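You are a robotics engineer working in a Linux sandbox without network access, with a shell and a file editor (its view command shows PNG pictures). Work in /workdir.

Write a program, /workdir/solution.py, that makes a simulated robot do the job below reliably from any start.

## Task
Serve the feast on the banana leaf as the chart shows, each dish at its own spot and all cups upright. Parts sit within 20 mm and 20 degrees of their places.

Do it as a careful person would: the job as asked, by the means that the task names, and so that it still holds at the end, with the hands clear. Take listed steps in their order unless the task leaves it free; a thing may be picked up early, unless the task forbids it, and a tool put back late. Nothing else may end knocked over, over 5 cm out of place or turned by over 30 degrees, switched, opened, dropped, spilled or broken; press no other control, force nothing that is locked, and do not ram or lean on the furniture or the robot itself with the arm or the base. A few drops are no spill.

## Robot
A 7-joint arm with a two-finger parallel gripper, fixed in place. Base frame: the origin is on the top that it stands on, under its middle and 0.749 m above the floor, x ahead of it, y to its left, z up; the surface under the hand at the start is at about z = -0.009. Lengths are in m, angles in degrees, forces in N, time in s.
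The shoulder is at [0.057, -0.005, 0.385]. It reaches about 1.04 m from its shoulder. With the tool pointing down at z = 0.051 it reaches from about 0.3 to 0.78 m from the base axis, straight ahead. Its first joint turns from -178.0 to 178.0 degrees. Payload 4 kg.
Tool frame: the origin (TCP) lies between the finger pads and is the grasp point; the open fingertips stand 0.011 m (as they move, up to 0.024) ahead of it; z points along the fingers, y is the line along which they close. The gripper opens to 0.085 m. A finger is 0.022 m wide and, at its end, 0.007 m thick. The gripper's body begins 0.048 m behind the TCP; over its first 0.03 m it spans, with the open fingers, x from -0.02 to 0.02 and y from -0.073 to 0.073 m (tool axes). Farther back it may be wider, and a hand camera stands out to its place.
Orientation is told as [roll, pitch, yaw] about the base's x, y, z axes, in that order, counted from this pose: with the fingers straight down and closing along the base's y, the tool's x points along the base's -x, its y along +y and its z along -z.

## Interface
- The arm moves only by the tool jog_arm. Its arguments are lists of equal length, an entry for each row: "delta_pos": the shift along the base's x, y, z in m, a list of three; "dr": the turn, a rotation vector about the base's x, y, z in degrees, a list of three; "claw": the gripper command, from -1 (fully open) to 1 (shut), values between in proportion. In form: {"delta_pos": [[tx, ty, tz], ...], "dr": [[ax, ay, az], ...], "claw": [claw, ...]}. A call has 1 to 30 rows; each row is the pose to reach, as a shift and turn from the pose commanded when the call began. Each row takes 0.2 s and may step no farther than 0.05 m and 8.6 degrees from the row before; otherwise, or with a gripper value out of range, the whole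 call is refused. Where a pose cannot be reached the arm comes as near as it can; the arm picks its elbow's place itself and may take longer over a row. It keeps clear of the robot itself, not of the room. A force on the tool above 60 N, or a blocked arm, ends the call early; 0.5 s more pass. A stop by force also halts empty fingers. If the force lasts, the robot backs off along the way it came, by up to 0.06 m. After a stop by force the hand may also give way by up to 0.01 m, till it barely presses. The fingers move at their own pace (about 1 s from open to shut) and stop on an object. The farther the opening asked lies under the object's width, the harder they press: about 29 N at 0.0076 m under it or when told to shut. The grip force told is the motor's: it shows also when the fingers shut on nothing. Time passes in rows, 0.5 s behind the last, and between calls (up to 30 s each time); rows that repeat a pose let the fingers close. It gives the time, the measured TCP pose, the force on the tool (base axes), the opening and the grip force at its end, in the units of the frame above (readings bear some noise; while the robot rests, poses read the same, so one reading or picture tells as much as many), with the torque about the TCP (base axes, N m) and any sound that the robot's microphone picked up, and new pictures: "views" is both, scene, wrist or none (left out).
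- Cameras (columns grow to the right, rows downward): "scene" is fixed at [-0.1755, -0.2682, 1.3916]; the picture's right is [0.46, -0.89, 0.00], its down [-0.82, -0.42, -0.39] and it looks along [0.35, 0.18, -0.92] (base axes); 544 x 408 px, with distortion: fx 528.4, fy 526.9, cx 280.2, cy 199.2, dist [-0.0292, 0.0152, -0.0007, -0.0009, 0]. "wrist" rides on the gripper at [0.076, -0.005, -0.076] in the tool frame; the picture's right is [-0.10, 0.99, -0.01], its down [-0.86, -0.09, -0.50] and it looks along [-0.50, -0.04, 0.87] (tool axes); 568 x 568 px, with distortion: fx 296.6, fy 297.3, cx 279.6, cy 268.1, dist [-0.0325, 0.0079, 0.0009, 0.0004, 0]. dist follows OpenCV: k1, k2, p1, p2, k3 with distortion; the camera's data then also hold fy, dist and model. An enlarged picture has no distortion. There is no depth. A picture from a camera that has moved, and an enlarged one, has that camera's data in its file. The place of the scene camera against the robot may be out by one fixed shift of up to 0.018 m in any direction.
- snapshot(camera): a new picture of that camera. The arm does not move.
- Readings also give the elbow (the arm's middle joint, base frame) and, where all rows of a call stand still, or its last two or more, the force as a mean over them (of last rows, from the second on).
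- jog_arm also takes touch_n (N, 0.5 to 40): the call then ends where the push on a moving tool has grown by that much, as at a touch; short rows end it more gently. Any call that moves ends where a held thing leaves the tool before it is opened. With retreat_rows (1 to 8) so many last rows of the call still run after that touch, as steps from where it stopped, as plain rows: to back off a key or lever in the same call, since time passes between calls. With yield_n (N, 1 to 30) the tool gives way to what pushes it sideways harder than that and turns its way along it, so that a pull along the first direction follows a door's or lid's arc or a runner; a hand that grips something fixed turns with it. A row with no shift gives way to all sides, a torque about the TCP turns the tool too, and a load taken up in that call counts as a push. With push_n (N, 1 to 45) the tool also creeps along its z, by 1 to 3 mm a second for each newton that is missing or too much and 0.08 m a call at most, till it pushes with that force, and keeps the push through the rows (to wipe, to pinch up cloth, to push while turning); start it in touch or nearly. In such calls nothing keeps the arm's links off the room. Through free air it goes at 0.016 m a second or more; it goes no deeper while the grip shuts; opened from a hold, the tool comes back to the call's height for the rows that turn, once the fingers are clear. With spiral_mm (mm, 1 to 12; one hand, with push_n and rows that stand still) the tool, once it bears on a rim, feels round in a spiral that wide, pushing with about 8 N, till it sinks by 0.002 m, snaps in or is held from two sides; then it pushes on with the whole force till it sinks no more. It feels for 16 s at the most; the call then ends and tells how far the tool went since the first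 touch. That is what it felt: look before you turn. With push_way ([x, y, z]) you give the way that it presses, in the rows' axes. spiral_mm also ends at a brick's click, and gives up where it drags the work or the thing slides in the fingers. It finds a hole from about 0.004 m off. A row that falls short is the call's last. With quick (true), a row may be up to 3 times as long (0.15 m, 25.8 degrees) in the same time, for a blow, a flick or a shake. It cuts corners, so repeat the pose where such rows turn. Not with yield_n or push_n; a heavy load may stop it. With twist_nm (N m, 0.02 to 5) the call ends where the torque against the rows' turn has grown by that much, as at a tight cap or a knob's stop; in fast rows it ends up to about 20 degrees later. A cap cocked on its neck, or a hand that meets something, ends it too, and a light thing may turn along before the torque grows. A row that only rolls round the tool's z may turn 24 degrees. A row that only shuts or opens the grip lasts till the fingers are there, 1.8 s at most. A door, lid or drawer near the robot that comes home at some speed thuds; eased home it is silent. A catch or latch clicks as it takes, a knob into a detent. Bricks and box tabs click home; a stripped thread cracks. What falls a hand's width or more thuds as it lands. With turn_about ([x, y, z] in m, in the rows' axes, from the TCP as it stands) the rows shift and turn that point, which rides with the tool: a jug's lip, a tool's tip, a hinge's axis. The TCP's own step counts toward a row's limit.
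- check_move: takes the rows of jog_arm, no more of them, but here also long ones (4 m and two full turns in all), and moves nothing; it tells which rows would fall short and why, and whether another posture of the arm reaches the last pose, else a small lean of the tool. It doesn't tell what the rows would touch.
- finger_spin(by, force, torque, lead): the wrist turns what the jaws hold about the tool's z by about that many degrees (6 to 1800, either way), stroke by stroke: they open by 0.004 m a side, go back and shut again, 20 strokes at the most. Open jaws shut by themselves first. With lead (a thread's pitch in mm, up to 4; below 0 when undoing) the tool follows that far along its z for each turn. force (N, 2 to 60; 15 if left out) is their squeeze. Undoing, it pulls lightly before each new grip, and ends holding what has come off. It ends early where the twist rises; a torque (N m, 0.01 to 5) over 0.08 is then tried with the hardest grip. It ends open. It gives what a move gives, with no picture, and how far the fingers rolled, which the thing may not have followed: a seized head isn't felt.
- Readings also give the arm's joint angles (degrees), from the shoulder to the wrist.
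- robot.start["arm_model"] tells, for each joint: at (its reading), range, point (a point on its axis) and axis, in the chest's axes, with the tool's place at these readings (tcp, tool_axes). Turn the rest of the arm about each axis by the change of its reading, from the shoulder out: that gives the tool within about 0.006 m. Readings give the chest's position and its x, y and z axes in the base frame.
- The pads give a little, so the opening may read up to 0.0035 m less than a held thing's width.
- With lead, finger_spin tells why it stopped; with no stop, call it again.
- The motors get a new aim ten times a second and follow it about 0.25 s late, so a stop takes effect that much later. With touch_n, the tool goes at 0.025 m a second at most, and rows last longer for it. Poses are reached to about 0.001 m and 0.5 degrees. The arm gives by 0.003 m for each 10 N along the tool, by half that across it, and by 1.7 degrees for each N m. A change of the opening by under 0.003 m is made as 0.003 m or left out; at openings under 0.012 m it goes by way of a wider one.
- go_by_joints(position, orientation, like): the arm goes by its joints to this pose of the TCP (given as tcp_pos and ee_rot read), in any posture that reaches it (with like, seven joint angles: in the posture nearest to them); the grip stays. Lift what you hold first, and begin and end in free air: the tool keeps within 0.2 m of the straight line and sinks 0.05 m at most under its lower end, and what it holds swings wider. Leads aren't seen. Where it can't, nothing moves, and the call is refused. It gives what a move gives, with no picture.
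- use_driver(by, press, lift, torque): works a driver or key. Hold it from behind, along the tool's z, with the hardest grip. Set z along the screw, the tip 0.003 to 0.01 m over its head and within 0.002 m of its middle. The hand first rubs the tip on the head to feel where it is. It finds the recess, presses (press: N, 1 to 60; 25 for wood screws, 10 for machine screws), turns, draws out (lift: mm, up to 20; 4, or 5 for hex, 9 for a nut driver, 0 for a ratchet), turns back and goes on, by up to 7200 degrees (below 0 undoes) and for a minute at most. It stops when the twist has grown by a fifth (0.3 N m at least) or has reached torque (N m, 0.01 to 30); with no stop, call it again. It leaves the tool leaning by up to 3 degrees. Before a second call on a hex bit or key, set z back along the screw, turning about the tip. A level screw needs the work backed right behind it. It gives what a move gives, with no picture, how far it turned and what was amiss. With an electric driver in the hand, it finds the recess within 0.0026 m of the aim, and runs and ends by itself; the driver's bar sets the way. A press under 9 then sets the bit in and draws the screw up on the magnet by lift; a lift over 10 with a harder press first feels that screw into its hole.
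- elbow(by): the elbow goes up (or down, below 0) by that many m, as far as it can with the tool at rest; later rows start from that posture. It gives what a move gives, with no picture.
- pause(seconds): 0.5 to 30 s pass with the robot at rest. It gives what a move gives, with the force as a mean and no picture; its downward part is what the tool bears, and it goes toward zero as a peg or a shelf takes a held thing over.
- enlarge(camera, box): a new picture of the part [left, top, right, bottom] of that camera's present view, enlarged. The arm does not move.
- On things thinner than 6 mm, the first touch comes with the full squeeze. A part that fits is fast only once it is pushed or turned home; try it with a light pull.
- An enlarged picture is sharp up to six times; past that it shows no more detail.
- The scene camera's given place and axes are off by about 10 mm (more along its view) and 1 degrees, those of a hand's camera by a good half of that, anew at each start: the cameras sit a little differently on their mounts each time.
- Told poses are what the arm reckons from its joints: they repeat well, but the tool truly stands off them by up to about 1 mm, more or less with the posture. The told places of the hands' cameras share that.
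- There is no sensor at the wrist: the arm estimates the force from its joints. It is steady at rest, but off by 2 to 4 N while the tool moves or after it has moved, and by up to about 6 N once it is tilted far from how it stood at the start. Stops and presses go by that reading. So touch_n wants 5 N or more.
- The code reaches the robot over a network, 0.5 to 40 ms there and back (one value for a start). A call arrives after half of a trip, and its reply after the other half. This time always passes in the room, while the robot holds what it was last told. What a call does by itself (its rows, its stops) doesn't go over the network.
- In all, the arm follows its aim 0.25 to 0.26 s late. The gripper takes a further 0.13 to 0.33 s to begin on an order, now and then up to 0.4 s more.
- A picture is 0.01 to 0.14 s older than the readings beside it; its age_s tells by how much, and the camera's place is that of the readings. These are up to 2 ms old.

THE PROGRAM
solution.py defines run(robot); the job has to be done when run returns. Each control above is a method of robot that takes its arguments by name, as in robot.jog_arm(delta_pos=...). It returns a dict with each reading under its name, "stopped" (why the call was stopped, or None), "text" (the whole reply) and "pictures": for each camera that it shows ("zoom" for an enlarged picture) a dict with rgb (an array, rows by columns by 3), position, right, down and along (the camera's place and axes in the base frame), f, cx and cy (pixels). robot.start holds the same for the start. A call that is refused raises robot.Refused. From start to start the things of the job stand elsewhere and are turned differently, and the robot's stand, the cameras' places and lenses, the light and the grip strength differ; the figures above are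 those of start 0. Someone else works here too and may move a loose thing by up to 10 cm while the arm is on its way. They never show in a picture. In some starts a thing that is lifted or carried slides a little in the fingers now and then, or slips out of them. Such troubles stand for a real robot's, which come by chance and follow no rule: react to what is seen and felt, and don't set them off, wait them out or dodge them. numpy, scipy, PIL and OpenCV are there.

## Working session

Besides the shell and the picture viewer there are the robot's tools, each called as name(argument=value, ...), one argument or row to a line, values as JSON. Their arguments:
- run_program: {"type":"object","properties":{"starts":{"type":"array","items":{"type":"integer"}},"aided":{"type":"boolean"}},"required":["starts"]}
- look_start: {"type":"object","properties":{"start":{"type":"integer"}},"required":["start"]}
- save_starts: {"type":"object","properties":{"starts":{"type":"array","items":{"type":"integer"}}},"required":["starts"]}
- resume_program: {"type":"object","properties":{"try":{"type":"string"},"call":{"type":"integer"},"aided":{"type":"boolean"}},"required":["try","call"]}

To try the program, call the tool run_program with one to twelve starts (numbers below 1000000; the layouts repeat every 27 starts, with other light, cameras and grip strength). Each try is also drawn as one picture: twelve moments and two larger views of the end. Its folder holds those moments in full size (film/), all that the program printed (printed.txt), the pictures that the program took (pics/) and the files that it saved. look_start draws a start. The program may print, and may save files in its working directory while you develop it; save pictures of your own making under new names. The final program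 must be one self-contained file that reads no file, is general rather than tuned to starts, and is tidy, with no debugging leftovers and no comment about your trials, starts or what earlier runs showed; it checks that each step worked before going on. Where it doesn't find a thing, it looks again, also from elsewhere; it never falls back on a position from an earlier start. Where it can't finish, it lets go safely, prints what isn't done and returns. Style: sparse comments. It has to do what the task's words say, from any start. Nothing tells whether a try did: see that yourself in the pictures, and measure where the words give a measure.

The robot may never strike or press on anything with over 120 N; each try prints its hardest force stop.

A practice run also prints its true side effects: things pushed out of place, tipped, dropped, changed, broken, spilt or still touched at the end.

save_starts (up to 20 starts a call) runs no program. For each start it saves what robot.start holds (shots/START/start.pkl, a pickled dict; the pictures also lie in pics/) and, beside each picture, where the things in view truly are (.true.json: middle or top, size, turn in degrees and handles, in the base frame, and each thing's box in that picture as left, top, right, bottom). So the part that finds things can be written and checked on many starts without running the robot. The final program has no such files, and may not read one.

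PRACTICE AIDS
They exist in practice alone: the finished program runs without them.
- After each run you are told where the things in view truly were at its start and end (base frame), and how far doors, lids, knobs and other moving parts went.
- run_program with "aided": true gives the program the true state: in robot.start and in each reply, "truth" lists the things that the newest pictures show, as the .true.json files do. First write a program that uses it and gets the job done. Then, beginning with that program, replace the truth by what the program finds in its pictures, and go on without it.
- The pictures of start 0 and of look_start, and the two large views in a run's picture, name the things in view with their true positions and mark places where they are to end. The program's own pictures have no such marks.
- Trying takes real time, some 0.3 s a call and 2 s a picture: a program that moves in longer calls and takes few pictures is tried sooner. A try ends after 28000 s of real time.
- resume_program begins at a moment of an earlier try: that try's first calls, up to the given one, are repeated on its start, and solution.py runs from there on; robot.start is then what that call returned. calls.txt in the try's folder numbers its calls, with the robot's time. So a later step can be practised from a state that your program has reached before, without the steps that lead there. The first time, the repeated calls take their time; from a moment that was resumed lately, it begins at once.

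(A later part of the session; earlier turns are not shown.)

```bash
cd /workdir && cat src/30_room.py
```

```text
# ---------------------------------------------------------------- chart, leaf and board

class Sheet:
    """A grid of points in the x-y plane of a frame, on which pictures are laid."""

    def __init__(self, frame, low, high, step):
        self.frame, self.low, self.step = frame, np.array(low), step
        x, y = np.meshgrid(np.arange(low[0], high[0], step), np.arange(low[1], high[1], step))
        self.points = apply(frame, np.stack([x, y, 0 * x], -1))

    def local(self, cells):
        flat = self.low + self.step * np.asarray(cells, float)
        return np.concatenate([flat, 0 * flat[..., :1]], -1)

    def vote(self, views, test):
        """Where most of the views that see a point pass the test on its tone."""
        total = 0
        for view in views:
            tone, seen = view.sample(self.points)
            total = total + np.where(test(tone), 1, -1) * seen
        return total > 0

    def blend(self, views):
        """One picture of the sheet, mostly from the views that show each point sharpest."""
        total, weights = 0, 1e-12
        for view in views:
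            tone, seen = view.sample(self.points)
            sight = view.eye - self.points
            weight = (seen * np.maximum(sight @ self.frame[:3, 2], 0) / dot(sight, sight))[..., None] ** 6
            total, weights = total + weight * tone, weights + weight
        return (total / weights).astype(np.float32)


def blobs(mask):
    found = cv2.findContours(mask.astype(np.uint8), cv2.RETR_EXTERNAL, cv2.CHAIN_APPROX_NONE)[0]
    return sorted(found, key=cv2.contourArea, reverse=True)


def solid(mask, close, trim):
    """The blobs of a mask once gaps are closed, holes filled and thin parts cut off."""
    mask = cv2.morphologyEx(mask.astype(np.uint8), cv2.MORPH_CLOSE, disc(close))
    return blobs(cv2.morphologyEx(cv2.fillPoly(mask, blobs(mask), 1), cv2.MORPH_OPEN, disc(trim)))


def filled(blob, like):
    return cv2.fillPoly(np.zeros(like.shape[:2], np.uint8), [blob], 1)


def round_hull(flat, count, carried):
    """Evenly spaced points round the hull of flat points: what they carry, and outward normals."""
    order = cv2.convexHull(flat.astype(np.float32), returnPoints=False)[:, 0]
    order = np.r_[order, order[0]]
    sides = np.diff(flat[order], axis=0)
    run = np.r_[0, np.cumsum(norm(sides))]
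    stations = np.linspace(0, run[-1], 2 * count + 1)
    values = np.stack([np.interp(stations, run, column) for column in np.c_[flat, carried][order].T], -1)
    along = unit(np.diff(values[::2, :2], axis=0))
    return values[1::2, 2:], along[:, ::-1] * (1, -1)


def chart_plane(points):
    """A frame on the leaning plane that holds most points: x to the right, y up the slope."""
    points = points[(points[:, 2] > 0.04) & (points[:, 2] < 0.35)]
    if len(points) < 15:
        raise Trouble('the chart is not in sight')
    a, b, c = points[np.random.default_rng(0).integers(len(points), size=(3, 400))]
    normals = unit(np.cross(b - a, c - a))
    near = abs(dot(points - a[:, None], normals[:, None])) < 0.005
    leaning = (abs(normals[:, 2]) < 0.9) & (abs(normals[:, 2]) > 0.1)
    points = points[near[np.argmax(near.sum(1) * leaning)]]
    if len(points) < 15:
        raise Trouble('the chart is not in sight')
    middle = points.mean(0)
    normal = np.linalg.svd(points - middle, full_matrices=False)[2][2]
    normal *= np.sign(normal[2])
    right = unit(np.cross(Z, normal))
    up = np.cross(normal, right)
    return pose(middle - up * middle[2] / up[2], np.c_[right, up, normal])


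class Chart:
    """Where the chart stands, and what is drawn on it."""

    def __init__(self, views, points):
        self.frame = chart_plane(points)
        sheet = Sheet(self.frame, (-0.4, 0.015), (0.4, 0.36), 0.002)
        green = solid(sheet.vote(views, is_green), 3, 3)
        if not green or cv2.contourArea(green[0]) * sheet.step ** 2 < 0.02:
            raise Trouble('the chart is not in sight')
        drawn = sheet.local(green[0][:, 0])
        self.low, self.high = drawn.min(0), drawn.max(0)
        self.middle = apply(self.frame, (self.low + self.high) / 2)[0]
        self.right = self.frame[:3, 0]
        self.back = np.cross(Z, self.right)

    def behind_foot(self, points):
        return (points - pos(self.frame)) @ self.back

    def clearance(self, points):
        half = max((self.high[0] - self.low[0]) / 2, 0.17) + 0.011
        return outside((points - pos(self.frame)) @ self.frame[:3, 2],
                       abs((points - self.middle) @ self.right) - half, points[..., 2] - 0.285)

    def leaf_guess(self, views):
        """The middle and length of the green patch that lies before the chart."""
        sheet = Sheet(pose(0.007 * Z), (-0.3, -0.9), (1.0, 0.9), 0.003)
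        green = solid(sheet.vote(views, is_green) & (self.behind_foot(sheet.points) < 0), 3, 10)
        if not green or cv2.contourArea(green[0]) * sheet.step ** 2 < 0.03:
            raise Trouble('the leaf is not in sight')
        axes = np.c_[self.right, self.back, Z]
        patch = apply(sheet.frame, sheet.local(green[0][:, 0])) @ axes
        return axes @ (patch.min(0) + patch.max(0)) / 2, np.ptp(patch[:, 0])

    def read(self, views):
        """The paper's tone, the drawn leaf's outline and the icons, scaled to a leaf of usual length."""
        sheet = Sheet(self.frame, self.low - 0.01, self.high + 0.01, 0.0008)
        tone = sheet.blend(views)
        hull = cv2.convexHull(solid(is_green(tone), 6, 3)[0])
        leaf = filled(hull, tone)
        white = np.median(tone[cv2.dilate(leaf, disc(3)) == 0], 0)
        tone -= white
        middle = (hull.min(0) + hull.max(0)) / 2
        step = LEAF_LENGTH / np.ptp(hull[..., 0])
        green = greenness(tone)
        icons = []
        for blob in solid((green < 0.6 * np.median(green[leaf > 0])) * cv2.erode(leaf, disc(4)), 0, 4):
            mask = filled(blob, tone)
            cells = (np.argwhere(mask)[:, ::-1] - middle) * step
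            core = cv2.erode(mask, disc(5)) > 0
            if core.any():
                icons.append(Icon(pose(np.r_[cells.mean(0), 0], about(Z, pointing(cells))),
                                  step * np.sqrt(len(cells) / np.pi), np.linalg.cond(cells - cells.mean(0)),
                                  np.median(tone[core], 0)))
        return white, (hull[:, 0] - middle) * step, icons


@dataclass
class Icon:
    frame: np.ndarray
    radius: float
    slimness: float
    tone: np.ndarray


def pointing(cells):
    """The way of a long patch that has its bulge on the right, or of a square patch's sides."""
    spots = (cells - cells.mean(0)) @ (1, 1j)
    stretch = np.mean(spots ** 2)
    if abs(stretch) < 0.4 * np.mean(abs(spots) ** 2):
        return np.angle(-np.mean(spots ** 4)) / 4
    angle = np.angle(stretch) / 2
    spots = spots * np.exp(-1j * angle)
    return angle + np.pi * (np.mean(spots.real ** 2 * spots.imag) < 0)


def fit_leaf(views, outline, middle, angle, scale):
    """Lay the drawn outline on the real leaf's edge; give the leaf's frame and scale."""
    def placed(x):
        return x[:3] + x[4] * points @ about(Z, x[3]).T

    def misfit(x):
        edge = eyes + rays * ((x[2] - eyes[:, 2]) / rays[:, 2])[:, None]
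        return dot(edge - placed(x)[which], outward[which]) / 0.001

    points, normals = (np.pad(part, ((0, 0), (0, 1))) for part in round_hull(outline, 120, outline))
    x = np.r_[middle, angle, scale]
    for reach in (0.03, 0.015, 0.008, 0.006):
        outward, offsets, found = normals @ about(Z, x[3]).T, np.linspace(-reach, reach, 41), []
        probes = placed(x)[:, None] + offsets[:, None] * outward[:, None]
        for view in views:
            tone, seen = view.sample(probes)
            drop = greenness(tone)[:, :-6] - greenness(tone)[:, 6:]
            found += [(k, view.eye, probes[k, drop[k].argmax() + 3] - view.eye)
                      for k in np.flatnonzero(seen.all(1) & is_green(tone[:, 0]) & (drop.max(1) > 0.1))]
        if len(found) < 60:
            raise Trouble('the edge of the leaf is not in sight')
        which, eyes, rays = map(np.array, zip(*found))
        x = least_squares(misfit, x, loss='cauchy', f_scale=reach / 0.006).x
    return pose(x[:3], about(Z, x[3])), x[4]


class Room:
    """The fixed things round the work, as far as they are known."""

    def __init__(self):
        self.chart = self.leaf = None
        self.level = 0.02

    def measure(self, views, outline):
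        """Find the leaf, and the board's edges where the wood's warm colour ends."""
        middle, length = self.chart.leaf_guess(views)
        self.leaf, self.scale = fit_leaf(views, outline, middle, bearing(self.chart.right), length / LEAF_LENGTH)
        self.level = pos(self.leaf)[2]
        self.outline = (outline * self.scale).astype(np.float32)
        self.board = []
        for angle, first, span in ((np.pi, 0.25, 0.13), (0, 0.25, 0.13), (-np.pi / 2, 0.14, 0.4)):
            sheet = Sheet(self.leaf @ pose(-LEAF_THICK * Z, about(Z, angle)),
                          (first, -span), (first + 0.3, span), 0.002)
            warmth = np.median(sheet.blend(views) @ (1, 0, -1), 0)
            self.board.append(first + sheet.step * (np.argmax(warmth[:-2] - warmth[2:]) + 1))

    def on_leaf(self, points):
        return (points - pos(self.leaf)) @ rot(self.leaf)

    def off_board(self, points):
        """How far the points lie out beyond the board's edge."""
        u, v, _ = np.moveaxis(self.on_leaf(points), -1, 0)
        left, right, near = self.board
        return outside(-u - left, u - right, -v - near)

    def ground(self, point):
        if cv2.pointPolygonTest(self.outline, self.on_leaf(point)[:2].tolist(), False) > 0:
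            return self.level
        return self.level - LEAF_THICK - BOARD_THICK * (self.off_board(point) > 0)

    def ground_clearance(self, points):
        over = points[..., 2] - self.level
        return np.minimum(outside(over, self.off_board(points) - 0.003), over + LEAF_THICK + BOARD_THICK)

    def clearance(self, points):
        """Distance to the chart and to the wall behind it."""
        if not self.chart:
            return points[..., 2] - 0.1
        return np.minimum(self.chart.clearance(points), 0.17 - self.chart.behind_foot(points))

    def stray(self, points):
        """How far the points are out beyond the ends of the work, where a wall may stand."""
        if not self.chart:
            return 0 * points[..., 0]
        return np.maximum(0, abs((points - self.chart.middle) @ self.chart.right) - 0.52)

    def hides(self, eye, points):
        ray = points + np.linspace(0, 0.9, 25)[:, None, None] ** 1.5 * (eye - points)
        return np.minimum(self.chart.clearance(ray), body_clearance(ray)).min(0) < 0
```

```bash
cd /workdir && cat src/40_dishes.py
```

```text
# ---------------------------------------------------------------- the dishes

# Form; how far the fingers close under its width; its size for a leaf of usual length (all in mm).
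SHAPES = {'cup': ('cup', 5, 50.4, 50.4, 29.8), 'small cup': ('cup', 5, 36.6, 36.6, 23.9),
          'tumbler': ('cup', 5, 46.6, 46.6, 55.8), 'mound': ('dome', 6.5, 55.8, 55.8, 36.7),
          'pappadam': ('ball', 7, 57.7, 57.7, 19.0), 'fritter': ('ball', 1.9, 39.7, 39.7, 27.9),
          'chunk': ('cube', 4, 19.8, 19.8, 17.9), 'banana': ('spindle', 5.3, 79.2, 26.8, 26.6)}

# Name, shape, and the tones of the icon and of the food, against white paper.
MENU = [('thoran', 'cup', (0.03, 0.02, -0.1), (-0.06, -0.07, -0.17)),
        ('curd', 'cup', (0.1, 0.1, 0.11), (0.05, 0.06, 0.06)),
        ('beet', 'cup', (-0.06, -0.96, -0.44), (-0.05, -0.86, -0.34)),
        ('avial', 'cup', (0.0, -0.1, -0.99), (-0.14, -0.22, -0.86)),
        ('beans', 'cup', (-1.12, -0.79, -1.11), (-1.07, -0.73, -1.14)),
        ('pumpkin', 'cup', (-0.07, -0.59, -1.23), (-0.18, -0.71, -1.15)),
        ('ginger', 'small cup', (-0.93, -1.1, -1.09), (-0.81, -1.01, -1.04)),
        ('mango', 'small cup', (-0.15, -1.03, -1.06), (-0.25, -1.1, -1.19)),
        ('lime', 'small cup', (-0.08, -0.21, -1.18), (-0.13, -0.31, -1.11)),
        ('jaggery payasam', 'tumbler', (-0.65, -0.99, -1.19), (-0.49, -0.83, -1.08)),
        ('milk payasam', 'tumbler', (0.0, -0.03, -0.06), (-0.07, -0.15, -0.18)),
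        ('rice', 'mound', (-0.05, -0.11, -0.16), (-0.02, -0.11, -0.14)),
        ('rice', 'mound', (-0.05, -0.11, -0.16), (-0.02, -0.11, -0.14)),
        ('pappadam', 'pappadam', (-0.02, -0.15, -0.63), (-0.05, -0.19, -0.61)),
        ('fritter', 'fritter', (-0.79, -1.09, -1.21), (-0.7, -1.04, -1.19)),
        ('chunk', 'chunk', (-0.1, -0.34, -0.78), (-0.08, -0.28, -0.65)),
        ('chunk', 'chunk', (-0.1, -0.34, -0.78), (-0.08, -0.28, -0.65)),
        ('banana', 'banana', (0.02, -0.08, -1.07), (-0.12, -0.23, -1.02))]


class Shape:
    """A convex body round its middle, as points on its surface."""

    def __init__(self, form, pinch, size):
        self.form, self.pinch, self.half = form, pinch, np.array(size) / 2
        self.radius, self.width = self.half[0], 2 * self.half[1]
        self.is_cup = form == 'cup'
        self.period = {'cube': np.pi / 2, 'spindle': 2 * np.pi}.get(form, 0)
        ring = heading(np.arange(36) * np.pi / 18)
        sphere = np.vstack([np.cos(a) * ring + np.sin(a) * Z for a in np.linspace(-1.5, 1.5, 15)])
        self.rim = None
        if form == 'cup':
            points = np.vstack([ring + Z, 0.95 * ring - 0.55 * Z, 0.8 * ring - Z])
            self.rim = ring * (self.radius - 0.0011) + self.half * Z
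        elif form == 'dome':
            points = np.maximum(sphere * (1, 1, 1.35) - 0.35 * Z, -1)
        elif form == 'cube':
            points = np.sign(sphere.round(6)) * 0.75 + 0.25 * sphere
            self.rim = (points * (0.96, 0.96, 0) + 0.92 * Z) * self.half
        elif form == 'spindle':
            x = sphere[:, 2:]
            points = sphere[:, ::-1] * (1 - 0.12 * x * (Y + Z)) + (0.6 * x ** 2 - 0.2) * Y
        else:
            points = sphere
        self.points = points * self.half
        self.footprint = np.sqrt(cv2.contourArea(cv2.convexHull(self.points[:, :2].astype(np.float32))) / np.pi)

    def distance(self, frame, points):
        x, y, z = np.moveaxis(abs((points - pos(frame)) @ rot(frame)), -1, 0)
        length, width, height = self.half
        if self.form == 'cube':
            return outside(x - length, y - width, z - height)
        return outside(np.hypot(np.maximum(x - length + width, 0), y) - width, z - height)

    def under(self, axes):
        """How far the body reaches down from its middle."""
        return -(axes[..., 2, :] @ self.points.T).min(-1)

    def postures(self, lying):
        if lying:
            return about(Z, np.arange(12) * np.pi / 12) @ about(Y, np.pi / 2)
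        return about(Z, np.arange(0, np.clip(self.period, 0.1, np.pi) - 0.01, np.pi / 8))

    def plain(self, lying):
        """The points that give the plainest edge: steel walls mirror what they stand on."""
        return self.points if lying or self.rim is None else self.rim

    def outline(self, frame, view, count=36):
        """Points of the body along its plain edge in the view, with their normals in the picture."""
        bodies = [self.plain(is_lying(frame))]
        facing = unit(view.eye - pos(frame)) @ frame[:3, 2]
        if self.is_cup and is_lying(frame) and abs(facing) > 0.25:
            bodies.append(self.points[np.sign(facing) * self.points[:, 2] > 0.9 * self.half[2]])
        return [np.vstack(part) for part in zip(*(round_hull(view.project(apply(frame, body)), count, body)
                                                  for body in bodies))]


def is_lying(frame):
    return frame[2, 2] < 0.6


def spin_spread(shape, frame):
    return 0.5 if shape.period or is_lying(frame) else 1e-6


def doubled(normals):
    x, y = normals.T
    return np.c_[x * x - y * y, 2 * x * y]


def tone_gap(a, b):
    """Difference in colour, with little weight on brightness."""
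    gap = np.subtract(a, b)
    return norm(gap - 0.8 * gap.mean(-1, keepdims=True))


def edge_profiles(shape, frame, views, offsets, bands=(0,)):
    """Edge strength across the outline, and how the outline moves as the body shifts and turns."""
    strengths, slopes = [], []
    for view in views:
        body, normals = shape.outline(frame, view)
        points = apply(frame, body)
        pixels = view.project(points)
        slope = np.stack([dot(view.project(points + 1e-4 * axis) - pixels, normals) for axis in np.eye(3)], -1)
        across = normals * norm(slope)[:, None] / 1e-4
        edges = np.mean([lookup(view.edges, pixels[:, None] + across[:, None] * (offsets + band)[:, None])
                         for band in bands], 0)
        seen = view.sees(points)
        strengths.append(dot(edges, doubled(normals)[:, None])[seen] * len(bands) ** 0.6)
        slopes.append(np.c_[unit(slope), np.cross(points - pos(frame), unit(slope))][seen])
    return np.vstack(strengths), np.vstack(slopes)


def fit_body(shape, guess, views, spread, axes=np.eye(3)):
    """The pose whose outline lies on edges in the views, and how well it does.

    The spread says how far the guess may be out: shifts along the axes, then turns about them.
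    """
    def frame_at(x):
        change = basis @ x
        return pose(pos(guess) + change[:3], turn(change[3:]) @ rot(guess))

    basis = np.kron(np.eye(2), axes) * spread
    bands = (-0.0011, 0.0011) if shape.is_cup and not is_lying(guess) else (0,)
    offsets = np.linspace(-0.012, 0.012, 61)
    strength, slope = edge_profiles(shape, guess, views, offsets, bands)
    if len(slope) < 10:
        return guess, 0.0
    grid = np.array(list(product(*(np.linspace(-1, 1, 9) * min(2, 0.008 / s) for s in spread[:3]))))
    cells = np.clip(np.searchsorted(offsets, slope @ basis[:, :3] @ grid.T), 0, len(offsets) - 1)
    merit = np.take_along_axis(cv2.blur(strength, (5, 1)), cells, 1).mean(0)
    if merit.max() < 0.1:
        return guess, 0.0
    x = np.r_[grid[np.argmax(merit - 0.005 * dot(grid, grid))], 0, 0, 0]
    for reach in (0.005, 0.004, 0.003, 0.002, 0.0015, 0.0015):
        offsets = np.linspace(-1.5, 1.5, 31) * reach
        strength, slope = edge_profiles(shape, frame_at(x), views, offsets, bands)
        if len(slope) < 10:
            return guess, 0.0
        strength = strength * np.exp(-0.5 * (offsets / reach) ** 2)
        found, slope, step = offsets[strength.argmax(1)], slope @ basis, np.zeros(6)
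        for _ in range(3):
            weight = 30 / len(slope) * np.clip(strength.max(1), 0, 0.7) / (0.001 ** 2 + (found - slope @ step) ** 2)
            step = np.linalg.solve(slope.T * weight @ slope + np.eye(6), slope.T @ (weight * found) - x)
        x += step
    strength, _ = edge_profiles(shape, frame_at(x), views, np.linspace(-0.0012, 0.0012, 7))
    return frame_at(x), np.minimum(strength.max(1) / 0.7, 1).sum() / max(len(strength), 18) - 0.015 * x @ x


@dataclass(eq=False)
class Sighting:
    shape: Shape
    frame: np.ndarray
    merit: float
    tone: np.ndarray


@dataclass(eq=False)
class Dish:
    name: str
    shape: Shape
    tone: tuple
    goal: np.ndarray
    frame: np.ndarray = None
    lost: bool = True
    parked: bool = False
    tries: int = 0
    searches: int = 0

    def colour_gap(self, tone):
        """How far the tone is from this food's, allowing for glare and for a vivid camera."""
        change = np.linspace(0, 0.6, 13)[:, None]
        glaring = np.log(np.exp(self.tone) + change)
        vivid = np.multiply(self.tone, 1 + 0.6 * change)
        return np.min(tone_gap(np.stack([glaring, vivid]), tone) + 0.2 * change.T)

    def likeness(self, sighting):
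        if sighting.shape is not self.shape:
            return 0.0
        colour = 0.1 if is_lying(sighting.frame) else self.colour_gap(sighting.tone)
        return sighting.merit - 0.5 * colour - 2 * colour ** 2

    def is_served(self, distance=0.008, angle=np.radians(11)):
        if self.lost or self.frame[2, 2] < np.cos(angle) or norm((pos(self.frame) - pos(self.goal))[:2]) > distance:
            return False
        period = self.shape.period
        spin = bearing(self.frame[:3, 0]) - bearing(self.goal[:3, 0])
        return not period or abs((spin + period / 2) % period - period / 2) < angle


def lay_out(icons, room):
    """The dishes, each with the place on the leaf that its icon has on the chart."""
    shapes = {key: Shape(form, pinch / 1000, np.multiply(size, room.scale / 1000))
              for key, (form, pinch, *size) in SHAPES.items()}
    misfit = np.array([[tone_gap(icon.tone, tone) + 2 * abs(np.log(drawn / shapes[key].footprint))
                        + abs(np.log(icon.slimness * shapes[key].half[1] / shapes[key].half[0]))
                        for icon in icons for drawn in [(icon.radius - 0.0014) * room.scale]]
                       for _, key, tone, _ in MENU])
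    rows, columns = linear_sum_assignment(misfit)
    if len(rows) < len(MENU) or misfit[rows, columns].max() > 0.7:
        raise Trouble('the chart could not be read')
    note('chart misfit', misfit[rows, columns].max())  # DEV
    return [Dish(name, shapes[key], tone,
                 room.leaf @ pose(pos(icons[k].frame) * room.scale + shapes[key].half * Z, rot(icons[k].frame)))
            for (name, key, _, tone), k in zip(MENU, columns)]


def spacing(a, b):
    """The gap between two bodies as seen from above; below zero where they overlap."""
    shadow = apply(b.frame, np.vstack([b.shape.points[::5], 0 * Z]))
    shadow[:, 2] = pos(a.frame)[2]
    return min(a.shape.distance(a.frame, shadow).min(),
               b.shape.distance(at_height(b.frame, shadow[0, 2]), pos(a.frame)))


class Finder:
    """Finds and follows the dishes that rest on the leaf, the board or the table."""

    def __init__(self, room, white, dishes):
        self.room, self.white, self.dishes = room, white, dishes

    def resting(self, shape, place, axes):
        """The poses in which the body may rest here; at the board's edge it may lean."""
        room = self.room
        beyond = room.off_board(place)
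        if not -0.007 < beyond < shape.radius + 0.007:
            return [at_height(pose(place, axes), room.ground(place) + shape.under(axes))]
        outward = unit(room.off_board(place + 0.001 * np.eye(3)) - beyond)
        leans = about(np.cross(Z, outward), np.radians(np.arange(28))) @ axes
        points = shape.points @ leans.swapaxes(1, 2)
        heights = [(-points[..., 2] - BOARD_THICK * (beyond + points @ outward > slack)).max(1)
                   for slack in (0, -0.007, 0.007)]
        return [at_height(pose(place, leans[each.argmin()]), room.level - LEAF_THICK + each.min())
                for each in heights]

    def best_views(self, views, point):
        sights = np.array([view.eye for view in views]) - point
        worth = unit(sights)[:, 2] ** 2 / norm(sights) * (unit(sights)[:, 2] > 0.5)
        ranked = [k for k in np.argsort(-worth)[:9] if worth[k] and views[k].sees(point[None])[0]
                  and not self.room.hides(views[k].eye, point[None])[0]]
        return [views[k] for k in ranked[:5]]

    def tone_of(self, shape, frame, views):
        tones = []
        for view in views:
            body = shape.outline(frame, view)[0]
            inner = body.mean(0) + np.linspace(0.2, 0.75, 5)[:, None, None] * (body - body.mean(0))
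            tone, seen = view.sample(apply(frame, inner))
            if seen.mean() > 0.2:
                tones.append(np.median(tone[seen], 0) - self.white)
        return np.median(tones, 0) if tones else np.array([-3, 0, 3])

    def examine(self, shape, guess, views, spread, axes=np.eye(3)):
        frame, merit = fit_body(shape, guess, views, spread, axes)
        return Sighting(shape, frame, merit, self.tone_of(shape, frame, views))

    def examine_resting(self, shape, guess, views):
        height, tilt = (0.002, 0.08) if 0.6 < guess[2, 2] < 0.99 else (0.0012, 0.04)
        return self.examine(shape, guess, views, np.array([0.02, 0.02, height, tilt, tilt, spin_spread(shape, guess)]))

    def settled(self, shape, frame):
        """The pose set square on the ground, if it is nearly so."""
        flat = at_height(pose(pos(frame), about(Z, bearing(frame[:3, 0]))), self.room.ground(pos(frame)) + shape.half[2])
        distance, angle = gap_between(frame, flat)
        return flat if distance < 0.003 and angle < 0.1 else frame

    def hints(self, view, shapes, lying):
        """Places in one view where the edges look like one of the shapes from above."""
        room = self.room
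        height = view.eye[2] - room.level - 0.02
        reach = height + 0.05
        sheet = Sheet(pose(view.eye - height * Z), (-reach,) * 2, (reach,) * 2, max(height / 230, 0.001))
        tone, seen = view.sample(sheet.points)
        edges = cv2.GaussianBlur(edge_field(tone) * seen[..., None], (0, 0), 1.0)
        tone = cv2.blur(tone, (7, 7)) - self.white
        for shape in shapes:
            body, postures = shape.plain(lying), shape.postures(lying)
            zoom = height / (height + 0.02 - shape.half[2] - body[:, 2].mean())
            size = int(norm(shape.half) * zoom / sheet.step) + 2
            padded, merits = np.pad(edges, ((size, size), (size, size), (0, 0))), []
            for axes in postures:
                flat = (body @ axes.T)[:, :2] * zoom / sheet.step
                cells, normals = round_hull(flat, 48, flat)
                kernel = np.zeros((2 * size + 1, 2 * size + 1, 2), np.float32)
                np.add.at(kernel, tuple((cells.T[::-1] + size).round().astype(int)), doubled(normals) / 48)
                merits.append(cv2.matchTemplate(padded, kernel, cv2.TM_CCORR))
            merit = np.max(merits, 0)
            peaks = (merit == cv2.dilate(merit, disc(8))) & (merit > 0.14) & seen
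            places = view.eye + (sheet.points[peaks] - view.eye) / zoom
            frames = pose(places, postures[np.argmax([each[peaks] for each in merits], 0)])
            free = ((room.off_board(places) < 0.25) & (room.clearance(places) > 0.7 * shape.half[1])
                    & ~room.hides(view.eye, places))
            yield from (Sighting(shape, *row) for row in zip(frames[free], merit[peaks][free], tone[peaks][free]))

    def search(self, wanted, views, lying):
        """Bodies that may be the wanted dishes, best first."""
        known = [dish for dish in self.dishes if not dish.lost]
        for dish, view in product(known, views):
            if (pos(dish.frame) - view.eye) @ view.frame[:3, 2] > 0.05:
                view.cover(apply(dish.frame, dish.shape.points), 2)
        taken = list(known)
        shapes = dict.fromkeys(dish.shape for dish in wanted)
        hints = [hint for view in views for hint in self.hints(view, shapes, lying)]
        sightings, tried = [], []
        for hint in sorted(hints, key=lambda hint: -hint.merit):
            shape, place = hint.shape, pos(hint.frame)
            if not lying and min(dish.colour_gap(hint.tone) for dish in wanted if dish.shape is shape) > 0.3:
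                continue
            earlier = [norm(pos(other.frame) - place) for other in tried if other.shape is shape]
            if len(earlier) > 40 or min(earlier, default=1) < 0.005 or any(spacing(t, hint) < -0.008 for t in taken):
                continue
            tried.append(hint)
            if chosen := self.best_views(views, place):
                ways = about(Z, np.array([0, np.pi] if shape.form == 'spindle' else [0]))
                best = max((self.examine_resting(shape, guess, chosen) for way in ways
                            for guess in self.resting(shape, place, rot(hint.frame) @ way)),
                           key=lambda sighting: sighting.merit)
                if min(self.room.clearance(apply(best.frame, shape.points)).min(),
                       *(spacing(dish, best) for dish in known), 0) < -0.006:
                    continue
                sightings.append(best)
                if len(chosen) > 2 and max(dish.likeness(best) for dish in wanted) > 0.87:
                    taken.append(best)
        return sorted(sightings, key=lambda sighting: -sighting.merit)

    def identify(self, wanted, views, least=0.6, lying=False):
        """Give each wanted dish the body that is most like it; return those that got one."""
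        groups = []
        for sighting in self.search(wanted, views, lying) if wanted else ():
            group = next((group for group in groups if spacing(group[0], sighting) < -0.005), [])
            groups += [] if group else [group]
            group.append(sighting)
        if not groups:
            return []
        best = [[max(group, key=dish.likeness) for group in groups] for dish in wanted]
        gain = np.array([[dish.likeness(sighting) - least for sighting in row] for dish, row in zip(wanted, best)])
        for dish, row, sightings in zip(wanted, gain, best):
            if dish.frame is not None:
                moved = norm([pos(sighting.frame) - pos(dish.frame) for sighting in sightings])
                row -= 0.2 * moved + (not dish.lost) * (0.12 + (moved > 0.13))
        found = []
        for i, j in zip(*linear_sum_assignment(np.maximum(gain, 0), maximize=True)):
            if gain[i, j] > 0:
                note('found', wanted[i].name, pos(best[i][j].frame), round(best[i][j].merit, 2), round(gain[i, j], 2), lying)  # DEV
                wanted[i].frame, wanted[i].lost = self.settled(wanted[i].shape, best[i][j].frame), False
                found.append(wanted[i])
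        return found

    def place_mouth(self, dish, views):
        """Fit a lying cup anew; its mouth is the end that shows more than a smooth disc."""
        shape = dish.shape
        guesses = (shifted(dish.frame, by * np.cross(Z, dish.frame[:3, 2])) for by in (0, -0.006, 0.006))
        frame = max((self.examine_resting(shape, guess, views) for guess in guesses), key=lambda s: s.merit).frame
        ends = frame @ pose(0 * Z, about(X, np.array([0, np.pi])))
        face = shape.half * Z + np.linspace(0.1, 0.85, 12)[:, None, None] * shape.rim * (1, 1, 0)
        details = []
        for end in ends:
            view = max(views, key=lambda view: unit(view.eye - pos(end)) @ end[:3, 2])
            tone = view.sample(apply(end, face))[0]
            in_sight = unit(view.eye - apply(end, face)[0, 0]) @ end[:3, 2] > 0.25
            details.append(np.mean(abs(tone[2:] - tone[:-2])) if in_sight else 0.03)
        note('mouth', details, pos(frame), ends[np.argmax(details), :3, 2], [round(unit(view.eye - pos(frame)) @ frame[:3, 2], 2) for view in views])  # DEV
        dish.frame = ends[np.argmax(details)]

    def in_sight(self, dish, view, steep):
        sight = unit(view.eye - pos(dish.frame))
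        if sight[2] < steep or (sight @ dish.frame[:3, 2] < steep - 0.08 and not is_lying(dish.frame)):
            return False
        points = apply(dish.frame, dish.shape.outline(dish.frame, view, 16)[0])
        free = view.sees(points) & ~self.room.hides(view.eye, points)
        ray = points + np.linspace(0.01, 0.08, 8)[:, None, None] * sight
        for other in self.dishes:
            if other is not dish and not other.lost:
                free &= other.shape.distance(other.frame, ray).min(0) > 0
        return free.mean() > 0.74

    def confirm(self, dish, view):
        """Tell whether the dish still stands where it stood, and mend its place a little."""
        spread = np.array([0.01, 0.01, 1e-6, 1e-6, 1e-6, spin_spread(dish.shape, dish.frame)])
        sighting = self.examine(dish.shape, dish.frame, [view], spread)
        moved = norm(pos(sighting.frame) - pos(dish.frame))
        if dish.likeness(sighting) < 0.5 or moved > 0.004: note('check', dish.name, round(sighting.merit, 2), round(dish.likeness(sighting), 2), round(moved, 4), (view.eye - pos(dish.frame)).round(2))  # DEV
        if moved > 0.007 or dish.likeness(sighting) < (0.25 if is_lying(dish.frame) else 0.4):
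            return False
        sight = view.eye - pos(dish.frame)
        if sighting.merit > 0.7 and unit(sight)[2] > 0.8 and norm(sight) < 0.33:
            dish.frame = sighting.frame
        return True

    def update(self, view, focus=None):
        """Check the dishes against a new view: those that have moved count as lost."""
        shown = [dish for dish in self.dishes
                 if not dish.lost and self.in_sight(dish, view, 0.5 if dish is focus else 0.72)]
        for dish in shown:
            dish.lost = not self.confirm(dish, view)
        near = [dish for dish in self.dishes if (dish.lost or dish not in shown) and dish is not focus
                and dish.frame is not None and norm((pos(dish.frame) - view.eye)[:2]) < view.eye[2] + 0.1]
        for dish in self.identify(near, [view]):
            dish.lost = True
```

```bash
cd /workdir && cat src/50_arm.py src/60_travel.py
```

```text
# ---------------------------------------------------------------- the arm

class Kinematics:
    """Foretells, for many poses or ways at once, the postures that the arm will take."""

    def __init__(self, start):
        model = start['arm_model']
        chest = pose(start['chest position'], np.array(start['chest axes']).T)
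        self.points = apply(chest, np.array(model['point']))
        self.axes = unit(np.array(model['axis']) @ rot(chest).T)
        self.tool = chest @ pose(model['tcp'], turn(turn_vector(np.array(model['tool_axes']).T)))
        self.zero = np.radians(model['at'])
        self.low, self.high = np.radians(model['range']).T
        self.twists = np.zeros((7, 4, 4))
        self.twists[:, :3, :3] = np.cross(np.eye(3), self.axes[:, None])
        self.twists[:, :3, 3] = np.cross(self.points, self.axes)

    def forward(self, angles):
        by = (angles - self.zero)[..., None, None]
        links = np.eye(4) + np.sin(by) * self.twists + (1 - np.cos(by)) * (self.twists @ self.twists)
        for k in range(1, 7):
            links[:, k] = links[:, k - 1] @ links[:, k]
        joints = dot(rot(links), self.points[:, None]) + pos(links)
        return links[:, 6] @ self.tool, joints, dot(rot(links), self.axes[:, None])

    def solve(self, angles, goals, rounds):
        """The nearest postures that reach the goals, their joints' places, and which of them do."""
        for left in range(rounds, -1, -1):
            tool, joints, axes = self.forward(angles)
            spin = 0.5 * np.cross(rot(tool), rot(goals), axisa=-2, axisb=-2).sum(-2)
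            error = np.concatenate([pos(goals) - pos(tool), 0.3 * spin], -1)
            if not left or norm(error).max() < 5e-4:
                return angles, joints, norm(error) < 1.5e-3
            slope = np.concatenate([np.cross(axes, pos(tool)[:, None] - joints), 0.3 * axes], -1)
            for _ in range(2):
                square = slope.swapaxes(1, 2) @ slope + 1e-4 * np.eye(6)
                step = (slope @ np.linalg.solve(square, error[..., None]))[..., 0]
                slope[np.where(step > 0, angles >= self.high, angles <= self.low)] = 0
            step /= np.maximum(1, abs(step).max(-1, keepdims=True) / 0.4)
            angles = np.clip(angles + step, self.low, self.high)

    def postures(self, goals):
        """For each goal, postures with the elbow up and to either side, and which are real."""
        polar = to_polar(goals)
        seeds = np.array([[[angle + side, 0.5, 1.5 * side, 1.6, -side, 1.0, np.clip(roll, -2.6, 2.6)]
                           for side in (0, -0.35, 0.35, -0.8, 0.8)]
                          for angle, roll in polar[:, [0, 5]]])
        angles, _, found = self.solve(seeds.reshape(-1, 7), np.repeat(goals, seeds.shape[1], 0), 20)
        return angles.reshape(seeds.shape), found.reshape(seeds.shape[:2])

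    def strain(self, angles):
        room = np.minimum(angles - self.low, self.high - angles)
        return np.sum(np.maximum(0, 1 - room / 0.2) ** 2, -1)

    def rehearse(self, angles, ways, room):
        """The cost of each way (infinite where it can't be gone) and the posture at its end."""
        worst = np.zeros(len(ways))
        angles = np.array(np.broadcast_to(angles, (len(ways), 7)))
        for goals in ways.swapaxes(0, 1):
            live = np.flatnonzero(np.isfinite(worst))
            if not len(live):
                break
            after, joints, found = self.solve(angles[live], goals[live], 4)
            shoulder, elbow, wrist, flange = joints[:, [1, 3, 5, 6]].swapaxes(0, 1)
            upper = np.linspace(shoulder, elbow, 9)[3:]
            lower = np.concatenate([np.linspace(elbow, wrist, 7), np.linspace(wrist, flange, 4)[1:]])
            gap = np.minimum(post_clearance(upper).min(0) - 0.01,
                             np.minimum(body_clearance(lower), room.clearance(lower)).min(0)) - 0.048
            jump = abs(after - angles[live]).max(-1)
            swivel = abs(unit(np.cross(elbow - shoulder, wrist - elbow))[:, 2])
            cost = (self.strain(after) + 3 * np.maximum(0, 1 - gap / 0.03) + 3 * np.maximum(0, jump - 0.35)
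                    + 3 * np.maximum(0, swivel - 0.35) + 20 * room.stray(lower).max(0))
            worst[live] = np.where(found & (gap > 0), np.maximum(worst[live], cost), np.inf)
            angles[live] = after
        return worst, angles


class Arm:
    """Sends the moves and keeps the latest readings."""

    def __init__(self, robot):
        self.robot = robot
        self.kinematics = Kinematics(robot.start)
        self.calibration = Calibration(self.kinematics)
        self.reading = robot.start
        self.asked = FULL_OPEN

    @property
    def tool(self):
        return told_tool(self.reading)

    @property
    def angles(self):
        return np.radians(self.reading['joint angles'])

    @property
    def opening(self):
        return self.reading['gripper_width']

    @property
    def squeeze(self):
        return self.reading['gripper_force']

    def rows(self, way):
        return dict(delta_pos=(pos(way) - pos(self.tool)).tolist(),
                    dr=np.degrees(turn_vector(rot(way) @ rot(self.tool).T)).tolist(),
                    claw=[float(1 - 2 * self.asked / FULL_OPEN)] * len(way))

    def arrived(self, goal):
        distance, angle = gap_between(self.tool, goal)
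        return not self.reading['stopped'] and distance < 0.004 and angle < 0.03

    def follow(self, way, opening=None, **options):
        """Go along the poses; tell whether the last one was reached."""
        if opening is not None:
            self.asked = np.clip(opening, 0, FULL_OPEN)
        way = joined(*(line(a, b, 0.048) for a, b in zip([self.tool, *way], way)))
        for part in np.array_split(way, -(-len(way) // 30)):
            self.reading = self.robot.jog_arm(**self.rows(part), **options)
            if not self.arrived(part[-1]):
                return False
        return True

    def move(self, goal, step=0.04, **options):
        return self.follow(line(self.tool, goal, step), **options)

    def grip(self, opening):
        """Set the opening; a step that is too small for the gripper goes by way of a wider one."""
        if 0 < self.asked - opening < 0.003:
            self.follow(self.tool[None], self.asked + 0.0036)
        self.follow(self.tool[None], opening)

    def take_posture(self, goal, angles):
        told = Rotation.from_matrix(rot(goal) @ TOLD_ZERO).as_euler('xyz', degrees=True)
        try:
            self.reading = self.robot.go_by_joints(position=pos(goal).tolist(), orientation=told.tolist(),
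                                                   like=np.degrees(angles).tolist())
        except self.robot.Refused:
            return False
        return self.arrived(goal)

    def look(self):
        self.reading = self.robot.jog_arm(**self.rows(self.tool[None]), views='wrist')
        return View(self.reading, self.calibration)


# ---------------------------------------------------------------- getting about

class Pilot:
    """Takes the empty hand from place to place, clear of the room and of the robot itself."""

    def __init__(self, arm, room):
        self.arm, self.room = arm, room
        self.hull = hand_points(FULL_OPEN, 0.015)
        first = View(arm.reading, arm.calibration)
        camera = np.linalg.inv(arm.tool) @ first.frame
        self.eye = pos(camera)
        self.gaze = rot(camera) @ first.local_rays(first.middle * (1, 0.67))[0]
        self.focal = first.focal[0]

    def fixed_gap(self, points):
        return np.minimum(self.room.clearance(points), body_clearance(points))

    def hand_gap(self, ways):
        points = apply(ways, self.hull)
        return np.minimum(self.fixed_gap(points), points[..., 2] - self.room.level - TALLEST).min(-1)

    @staticmethod
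    def perch(frames):
        """Poses high over the given ones, where the arm is free to change its posture."""
        polar = to_polar(frames)
        polar[..., :3] = np.clip(polar[..., :3], (-1.6, 0.38, HIGH), (1.5, 0.45, 0.46))
        polar[..., 3:5] *= 0.5
        return from_polar(polar)

    def plan(self, goals, costs, tails, direct):
        """The cheapest way to a goal and on along its tail: cost, goal's index, way, posture to take first."""
        arm, kinematics = self.arm, self.arm.kinematics
        costs = costs + 0.1 * abs(to_polar(goals)[:, 5] - to_polar(arm.tool)[5])
        options = [(np.inf, None, None, None)]
        for lowest, tuck in ((0.0, 0.0), (0.15, 0.8), (HIGH, 0.5)) if direct else ():
            level = np.maximum(lowest, np.minimum(pos(goals)[:, 2], 0.2))
            first = at_height(arm.tool, np.maximum(level, pos(arm.tool)[2]))
            last = at_height(goals, np.maximum(level, pos(goals)[:, 2]))
            ways = joined(line(arm.tool, first), arc(first, last, tuck=tuck), line(last, goals))
            effort = crowding(self.hand_gap(ways), 0.04) + lowest + kinematics.rehearse(arm.angles, joined(ways, tails), self.room)[0]
            best = np.argmin(costs + effort)
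            options.append((costs[best] + effort[best], best, ways[best], None))
            if options[-1][0] < costs.min() + 0.5:
                break
        else:
            perches = self.perch(goals)
            ways = arc(perches, goals)
            postures, real = kinematics.postures(perches)
            which = np.nonzero(real)[0]
            if len(which):
                effort = kinematics.rehearse(postures[real], joined(ways, tails)[which], self.room)[0]
                total = effort + 0.6 + (costs + crowding(self.hand_gap(ways), 0.04))[which]
                best = np.argmin(total)
                options.append((total[best], which[best], ways[which[best]], postures[real][best]))
        return min(options, key=lambda option: option[0])

    def travel(self, goals, costs=0.0, tails=None, opening=None):
        """Go to the best goal from which its tail can be gone on; give its index, or None."""
        arm = self.arm
        for attempt in range(3):
            cost, index, way, posture = self.plan(goals, costs, goals[:, None] if tails is None else tails, not attempt)
            if not np.isfinite(cost):
                break
            note('travel', round(cost, 2), posture is not None, to_polar(goals[index]).round(2))  # DEV
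            if posture is not None:
                self.rise()
            if (posture is None or arm.take_posture(self.perch(goals[index]), posture)) and arm.follow(way, opening):
                return index
            note('TRAVEL STOPPED', arm.reading['text'])  # DEV
        return None

    def rise(self):
        arm = self.arm
        lifted = at_height(arm.tool, max(pos(arm.tool)[2], 0.15))
        arm.follow(joined(line(arm.tool, lifted), arc(lifted, self.perch(lifted))))

    def look_at(self, target, distance, way=-Z, roll=0.0):
        """A picture of the target, taken as nearly along the given way as the arm allows."""
        outward = bearing(target - PIVOT)
        leans = np.array(list(product((0, -0.3, 0.3), (0, -0.3, 0.3, -0.6, 0.6), (0,))))
        rolls = np.radians((0, -50, 50, -100, 100, -150, 150))
        level = about(Z, outward + rolls) @ DOWN
        level = turn(-lean_to(level @ self.gaze)) @ level
        axes = (turn(lean_to(way) + leans @ about(Z, outward).T)[:, None] @ level).reshape(-1, 3, 3)
        goals = pose(target - axes @ (self.eye + distance * self.gaze), axes)
        costs = (3 * norm(leans)[:, None] + 0.4 * abs(rolls - roll)).ravel()
        fit = (self.hand_gap(goals) > 0.02) & within_reach(goals) & (apply(goals, self.hull)[..., 2].min(1) > 0.09)
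        keep = np.flatnonzero(fit)[np.argsort(costs[fit])[:24]]
        if not len(keep) or self.travel(goals[keep], costs[keep], opening=FULL_OPEN) is None:
            return None
        return self.arm.look()


def tightness(gap, wanted, least):
    return np.where(gap > least, 3 * np.maximum(0, 1 - gap / wanted), np.inf)


def crowding(gaps, ample):
    """A cost for coming nearer to anything on a way than its two ends must."""
    wanted = np.clip(gaps[..., [0, -1]].min(-1), 0.004, ample)
    return tightness(gaps.min(-1), wanted, 0.4 * wanted)


def within_reach(frames):
    span = norm(pos(backed(frames, 0.31)) - PIVOT - 0.385 * Z)
    return (span > 0.252) & (span < 0.728)
```

```bash
cd /workdir && cat src/65_plan.py
```

```text
# ---------------------------------------------------------------- planning a dish's way

TILTS = np.radians((0, 15, -15, 30, -30, 45, -45, -55, -65, 70, 90, -90, 110, -110, 125, -125, 140, -140))
PICK_PLAY, PLACE_PLAY = 0.012, 0.007


def hold_on(shape, tilts):
    """The tool's poses against a carrier: a frame that looks down through the middle of the dish."""
    waist = shape.half[2] * (0.65 if shape.form == 'dome' else 1)
    slope = np.clip(abs(tilts), 1e-6, 1)
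    depth = waist - 0.0035
    inset = np.clip((depth - 0.005 * np.cos(slope)) / np.sin(slope), 0.004, 0.011)
    bite = np.minimum((depth - inset * np.sin(slope)) / np.cos(slope), 0.01)
    contact = np.c_[np.sign(tilts) * (0.011 - inset), 0 * bite, tip_ahead(shape.width) - bite]
    return pose((shape.half[2] - waist) * Z, about(Y, -tilts)) @ pose(-contact)


def dish_gap(frames, points, bodies):
    """How near the points that ride with each frame come to the bodies."""
    placed = apply(frames.astype(np.float32), points.astype(np.float32))
    gaps = np.ones(placed.shape[:-1], np.float32)
    low = placed[..., 2] < max((pos(frame)[2] + shape.half[2] for shape, frame in bodies), default=0) + 0.02
    near = placed[low]
    for shape, frame in bodies if len(near) else ():
        if norm(pos(frame) - np.clip(pos(frame), near.min(0), near.max(0))) < shape.radius + 0.03:
            gaps[low] = np.minimum(gaps[low], shape.distance(frame.astype(np.float32), near))
    return gaps.min(-1)


class Station:
    """The grips by which the hand can come to a dish in a given pose, and leave with it."""

    def __init__(self, pilot, shape, frame, play):
        self.shape, self.frame = shape, frame
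        self.opening = min(shape.width + play * (1 + is_lying(frame)), FULL_OPEN)
        self.hand = hand_points(self.opening, 0.005)
        self.hull = hand_points(self.opening, 0.012)
        self.load = shape.points[::1 if shape.is_cup else 5] @ DOWN
        step = np.pi if is_lying(frame) else min(shape.period, np.pi) or np.pi / 12
        self.spin, self.tilt = np.array(list(product(np.arange(0, 6.28, step), TILTS))).T
        self.carrier = frame @ pose(0 * Z, about(Z, self.spin) @ DOWN)
        self.tool = self.carrier @ hold_on(shape, self.tilt)
        slope = np.arccos(np.clip(-self.tool[:, 2, 2], -1, 1))
        self.cost = np.where(slope < (1.15 if shape.is_cup else 0.9), 0.5 * slope + 1.2 * slope ** 2, np.inf)
        self.mind_ground(pilot.room)
        self.up = np.tile(Z, (len(slope), 1))
        self.rise = pilot.room.level + TALLEST + 0.02 - apply(self.tool, self.hull)[..., 2].min(1)
        self.mind_room(pilot)
        self.mind_arm(pilot)

    @property
    def usable(self):
        return np.flatnonzero(np.isfinite(self.cost))

    def hover(self, k):
        return shifted(self.tool[k], self.up[k] * self.rise[k, None])

    def lane(self, k):
        """Poses of the tool and of the carrier on the way up."""
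        lift = np.array([0, 0.12, 0.28, 0.5, 0.75, 1])[:, None] * (self.up[k] * self.rise[k, None])[:, None]
        return shifted(self.tool[k, None], lift), shifted(self.carrier[k, None], lift)

    def mind_ground(self, room):
        """Take the dish higher up where the board's edge is in the fingers' way."""
        k = self.usable
        lifts = np.arange(0, min(self.shape.half[2] + (-0.002 if self.shape.rim is None else 0.003), 0.011), 0.0015)
        points, slack = apply(self.tool[k], self.hand), 0.05 * np.minimum(self.hand[:, 2], 0)
        low = (points[..., 2] < room.level + 0.02).any(0) | (slack == 0)
        costs = np.array([tightness((room.ground_clearance(points[:, low] + lift * Z) + slack[low]).min(1), 0.0025, 0.001)
                          + 150 * lift for lift in lifts])
        costs[1:, self.tilt[k] != 0] = np.inf
        self.cost[k] += costs.min(0)
        self.tool[k] = shifted(self.tool[k], lifts[costs.argmin(0), None] * Z)
        self.hold = np.linalg.inv(self.carrier) @ self.tool

    def mind_room(self, pilot):
        """Choose how steeply each grip leaves: from under the robot's plate it has to back out."""
        k = self.usable
        lean = self.tool[k, :3, 2] / self.tool[k, 2:3, 2] - Z
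        slants, costs = np.array([0, 1, 2]), []
        for slant in slants:
            self.up[k] = Z + slant * lean
            tools, carriers = self.lane(k)
            gap = np.minimum(pilot.fixed_gap(apply(tools, self.hull)).min((1, 2)),
                             body_clearance(apply(carriers[:, 1:], self.load)).min((1, 2)))
            costs.append(tightness(gap, 0.016, 0.003) + 0.2 * slant)
        self.up[k] = Z + slants[np.argmin(costs, 0), None] * lean
        self.cost[k] += np.min(costs, 0)

    def mind_arm(self, pilot):
        self.cost[~within_reach(self.tool)] = np.inf
        k = self.usable
        if len(k):
            postures, real = pilot.arm.kinematics.postures(self.hover(k))
            effort = np.full(real.shape, np.inf)
            ways = self.lane(k)[0][np.nonzero(real)[0]][:, [5, 3, 0]]
            effort[real] = pilot.arm.kinematics.rehearse(postures[real], ways, pilot.room)[0]
            self.cost[k] += effort.min(1)

    def gaps(self, bodies, k):
        """How near the hand comes to the bodies with these grips, or the dish on a slanting way."""
        gaps = dish_gap(self.tool[k], self.hand, bodies)
        slanting = norm(self.up[k, :2]) > 0.01
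        if slanting.any():
            tools, carriers = self.lane(k[slanting])
            load = dish_gap(carriers, self.load, bodies)
            gaps[slanting] = np.minimum(dish_gap(tools, self.hand, bodies),
                                        load + np.maximum(0, 0.006 - load[:, :1])).min(1)
        return gaps

    def costs(self, bodies):
        costs, k = self.cost.copy(), self.usable
        costs[k] += narrowness(self.gaps(bodies, k))
        return costs


def narrowness(gaps):
    return tightness(gaps, 0.006, 0.001) + 0.1 * tightness(gaps, 0.02, 0)


class Spots:
    """The stations at the dishes' places on the leaf, and how served dishes hinder them."""

    def __init__(self, pilot, dishes):
        self.dishes = dishes
        self.stations = {dish: Station(pilot, dish.shape, dish.goal, PLACE_PLAY) for dish in dishes}
        self.costs = [np.array([station.costs([(other.shape, other.goal)] * (other is not dish)) for other in dishes])
                      for dish, station in self.stations.items()]

    def hardship(self, served):
        """The cost of the hardest spot, if the dishes other than these follow in the best order."""
        present = np.ones(len(self.dishes), bool)
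        left = {k for k, dish in enumerate(self.dishes) if dish not in served}
        worst = 0.0
        while left:
            cost, last = min((self.costs[k][present].max(0).min(), k) for k in left)
            worst = max(worst, cost)
            left.remove(last)
            present[last] = False
        return worst


@dataclass
class Route:
    """One way to take a dish from one station to another: a grip at each, and the way between."""
    source: Station
    take: int
    target: Station
    give: int
    way: np.ndarray

    @property
    def end(self):
        return self.target.carrier[self.give] @ self.source.hold[self.take]


def pairings(source, target, bodies):
    """Pairs of grips that hold the dish alike, with their costs: good ones first, but varied."""
    costs = source.costs(bodies)[:, None] + target.costs(bodies)
    costs += 0.08 * abs(to_polar(source.carrier)[:, 5:] - to_polar(target.carrier)[:, 5])
    costs[source.tilt[:, None] != target.tilt] = np.inf
    if source.shape.form == 'spindle':
        costs[source.spin[:, None] != target.spin] = np.inf
    rank, pairs = costs.copy(), []
    while len(pairs) < 60 and np.isfinite(rank).any():
        i, j = np.unravel_index(rank.argmin(), rank.shape)
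        pairs.append((i, j, costs[i, j]))
        rank[i] += 0.15
        rank[:, j] += 0.15
        rank[i, j] = np.inf
    return pairs


def carry(pilot, source, i, target, j, bodies):
    """The best way for the loaded hand from over one station to over the other, and its cost."""
    best = np.inf, None
    for height in (0.02, 0.05, 0.075, 0.13):
        if best[0] < 5 * height:
            break
        first, last = (shifted(end.carrier[k], end.up[k] * (pilot.room.level + height - pos(end.frame)[2]
                                                            + end.shape.under(rot(end.frame))))
                       for end, k in ((source, i), (target, j)))
        direct = joined(first[None], arc(first, last, 0.022))
        bows = np.array([0, 0.15, -0.15, 0.35, -0.35])
        swell = bows[:, None] * np.sin(np.linspace(0, np.pi, len(direct)))
        carriers = shifted(direct, swell[..., None] * np.cross(Z, pos(last) - pos(first)))
        tools = carriers @ source.hold[i]
        points = np.concatenate([apply(tools, source.hull), apply(carriers, source.load)], -2)
        loose = np.minimum(dish_gap(tools, source.hull, bodies), dish_gap(carriers, source.load, bodies))
        costs = (5 * height + 0.4 * abs(bows) + crowding(pilot.fixed_gap(points).min(-1), 0.025)
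                 + tightness(np.minimum(loose, points[..., 2].min(-1) - pilot.room.level).min(1), 0.016, 0.008)
                 + np.where(within_reach(tools).all(1), 0, np.inf))
        best = min(best, (costs.min(), tools[costs.argmin()]), key=lambda option: option[0])
    return best


def set_out(pilot, source, target, bodies):
    """Plan the whole way of a dish and bring the hand over it; give the route, or None."""
    pairs = pairings(source, target, bodies)
    for batch in (pairs[:8], pairs[8:28], pairs[28:]):
        routes, costs, tails = [], [], []
        for i, j, cost in batch:
            effort, way = carry(pilot, source, i, target, j, bodies)
            if np.isfinite(effort):
                routes.append(Route(source, i, target, j, way))
                costs.append(cost + effort)
                tails.append(joined(line(source.hover(i), source.tool[i]), line(source.tool[i], way[0]), way,
                                    line(way[-1], target.tool[j]), line(target.tool[j], target.hover(j))))
        if routes:
            steps = np.arange(max(map(len, tails)))
            chosen = pilot.travel(source.hover([route.take for route in routes]), np.array(costs),
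                                  np.array([tail.take(steps, 0, mode='clip') for tail in tails]), source.opening)
            if chosen is not None:
                note('route', round(costs[chosen], 2), 'best', round(pairs[0][2], 2), 'tilt', round(np.degrees(source.tilt[routes[chosen].take])), 'z', pos(routes[chosen].way)[:, 2].max().round(3), 'gaps', source.gaps(bodies, np.array([routes[chosen].take])), target.gaps(bodies, np.array([routes[chosen].give])))  # DEV
                return routes[chosen]
    return None
```

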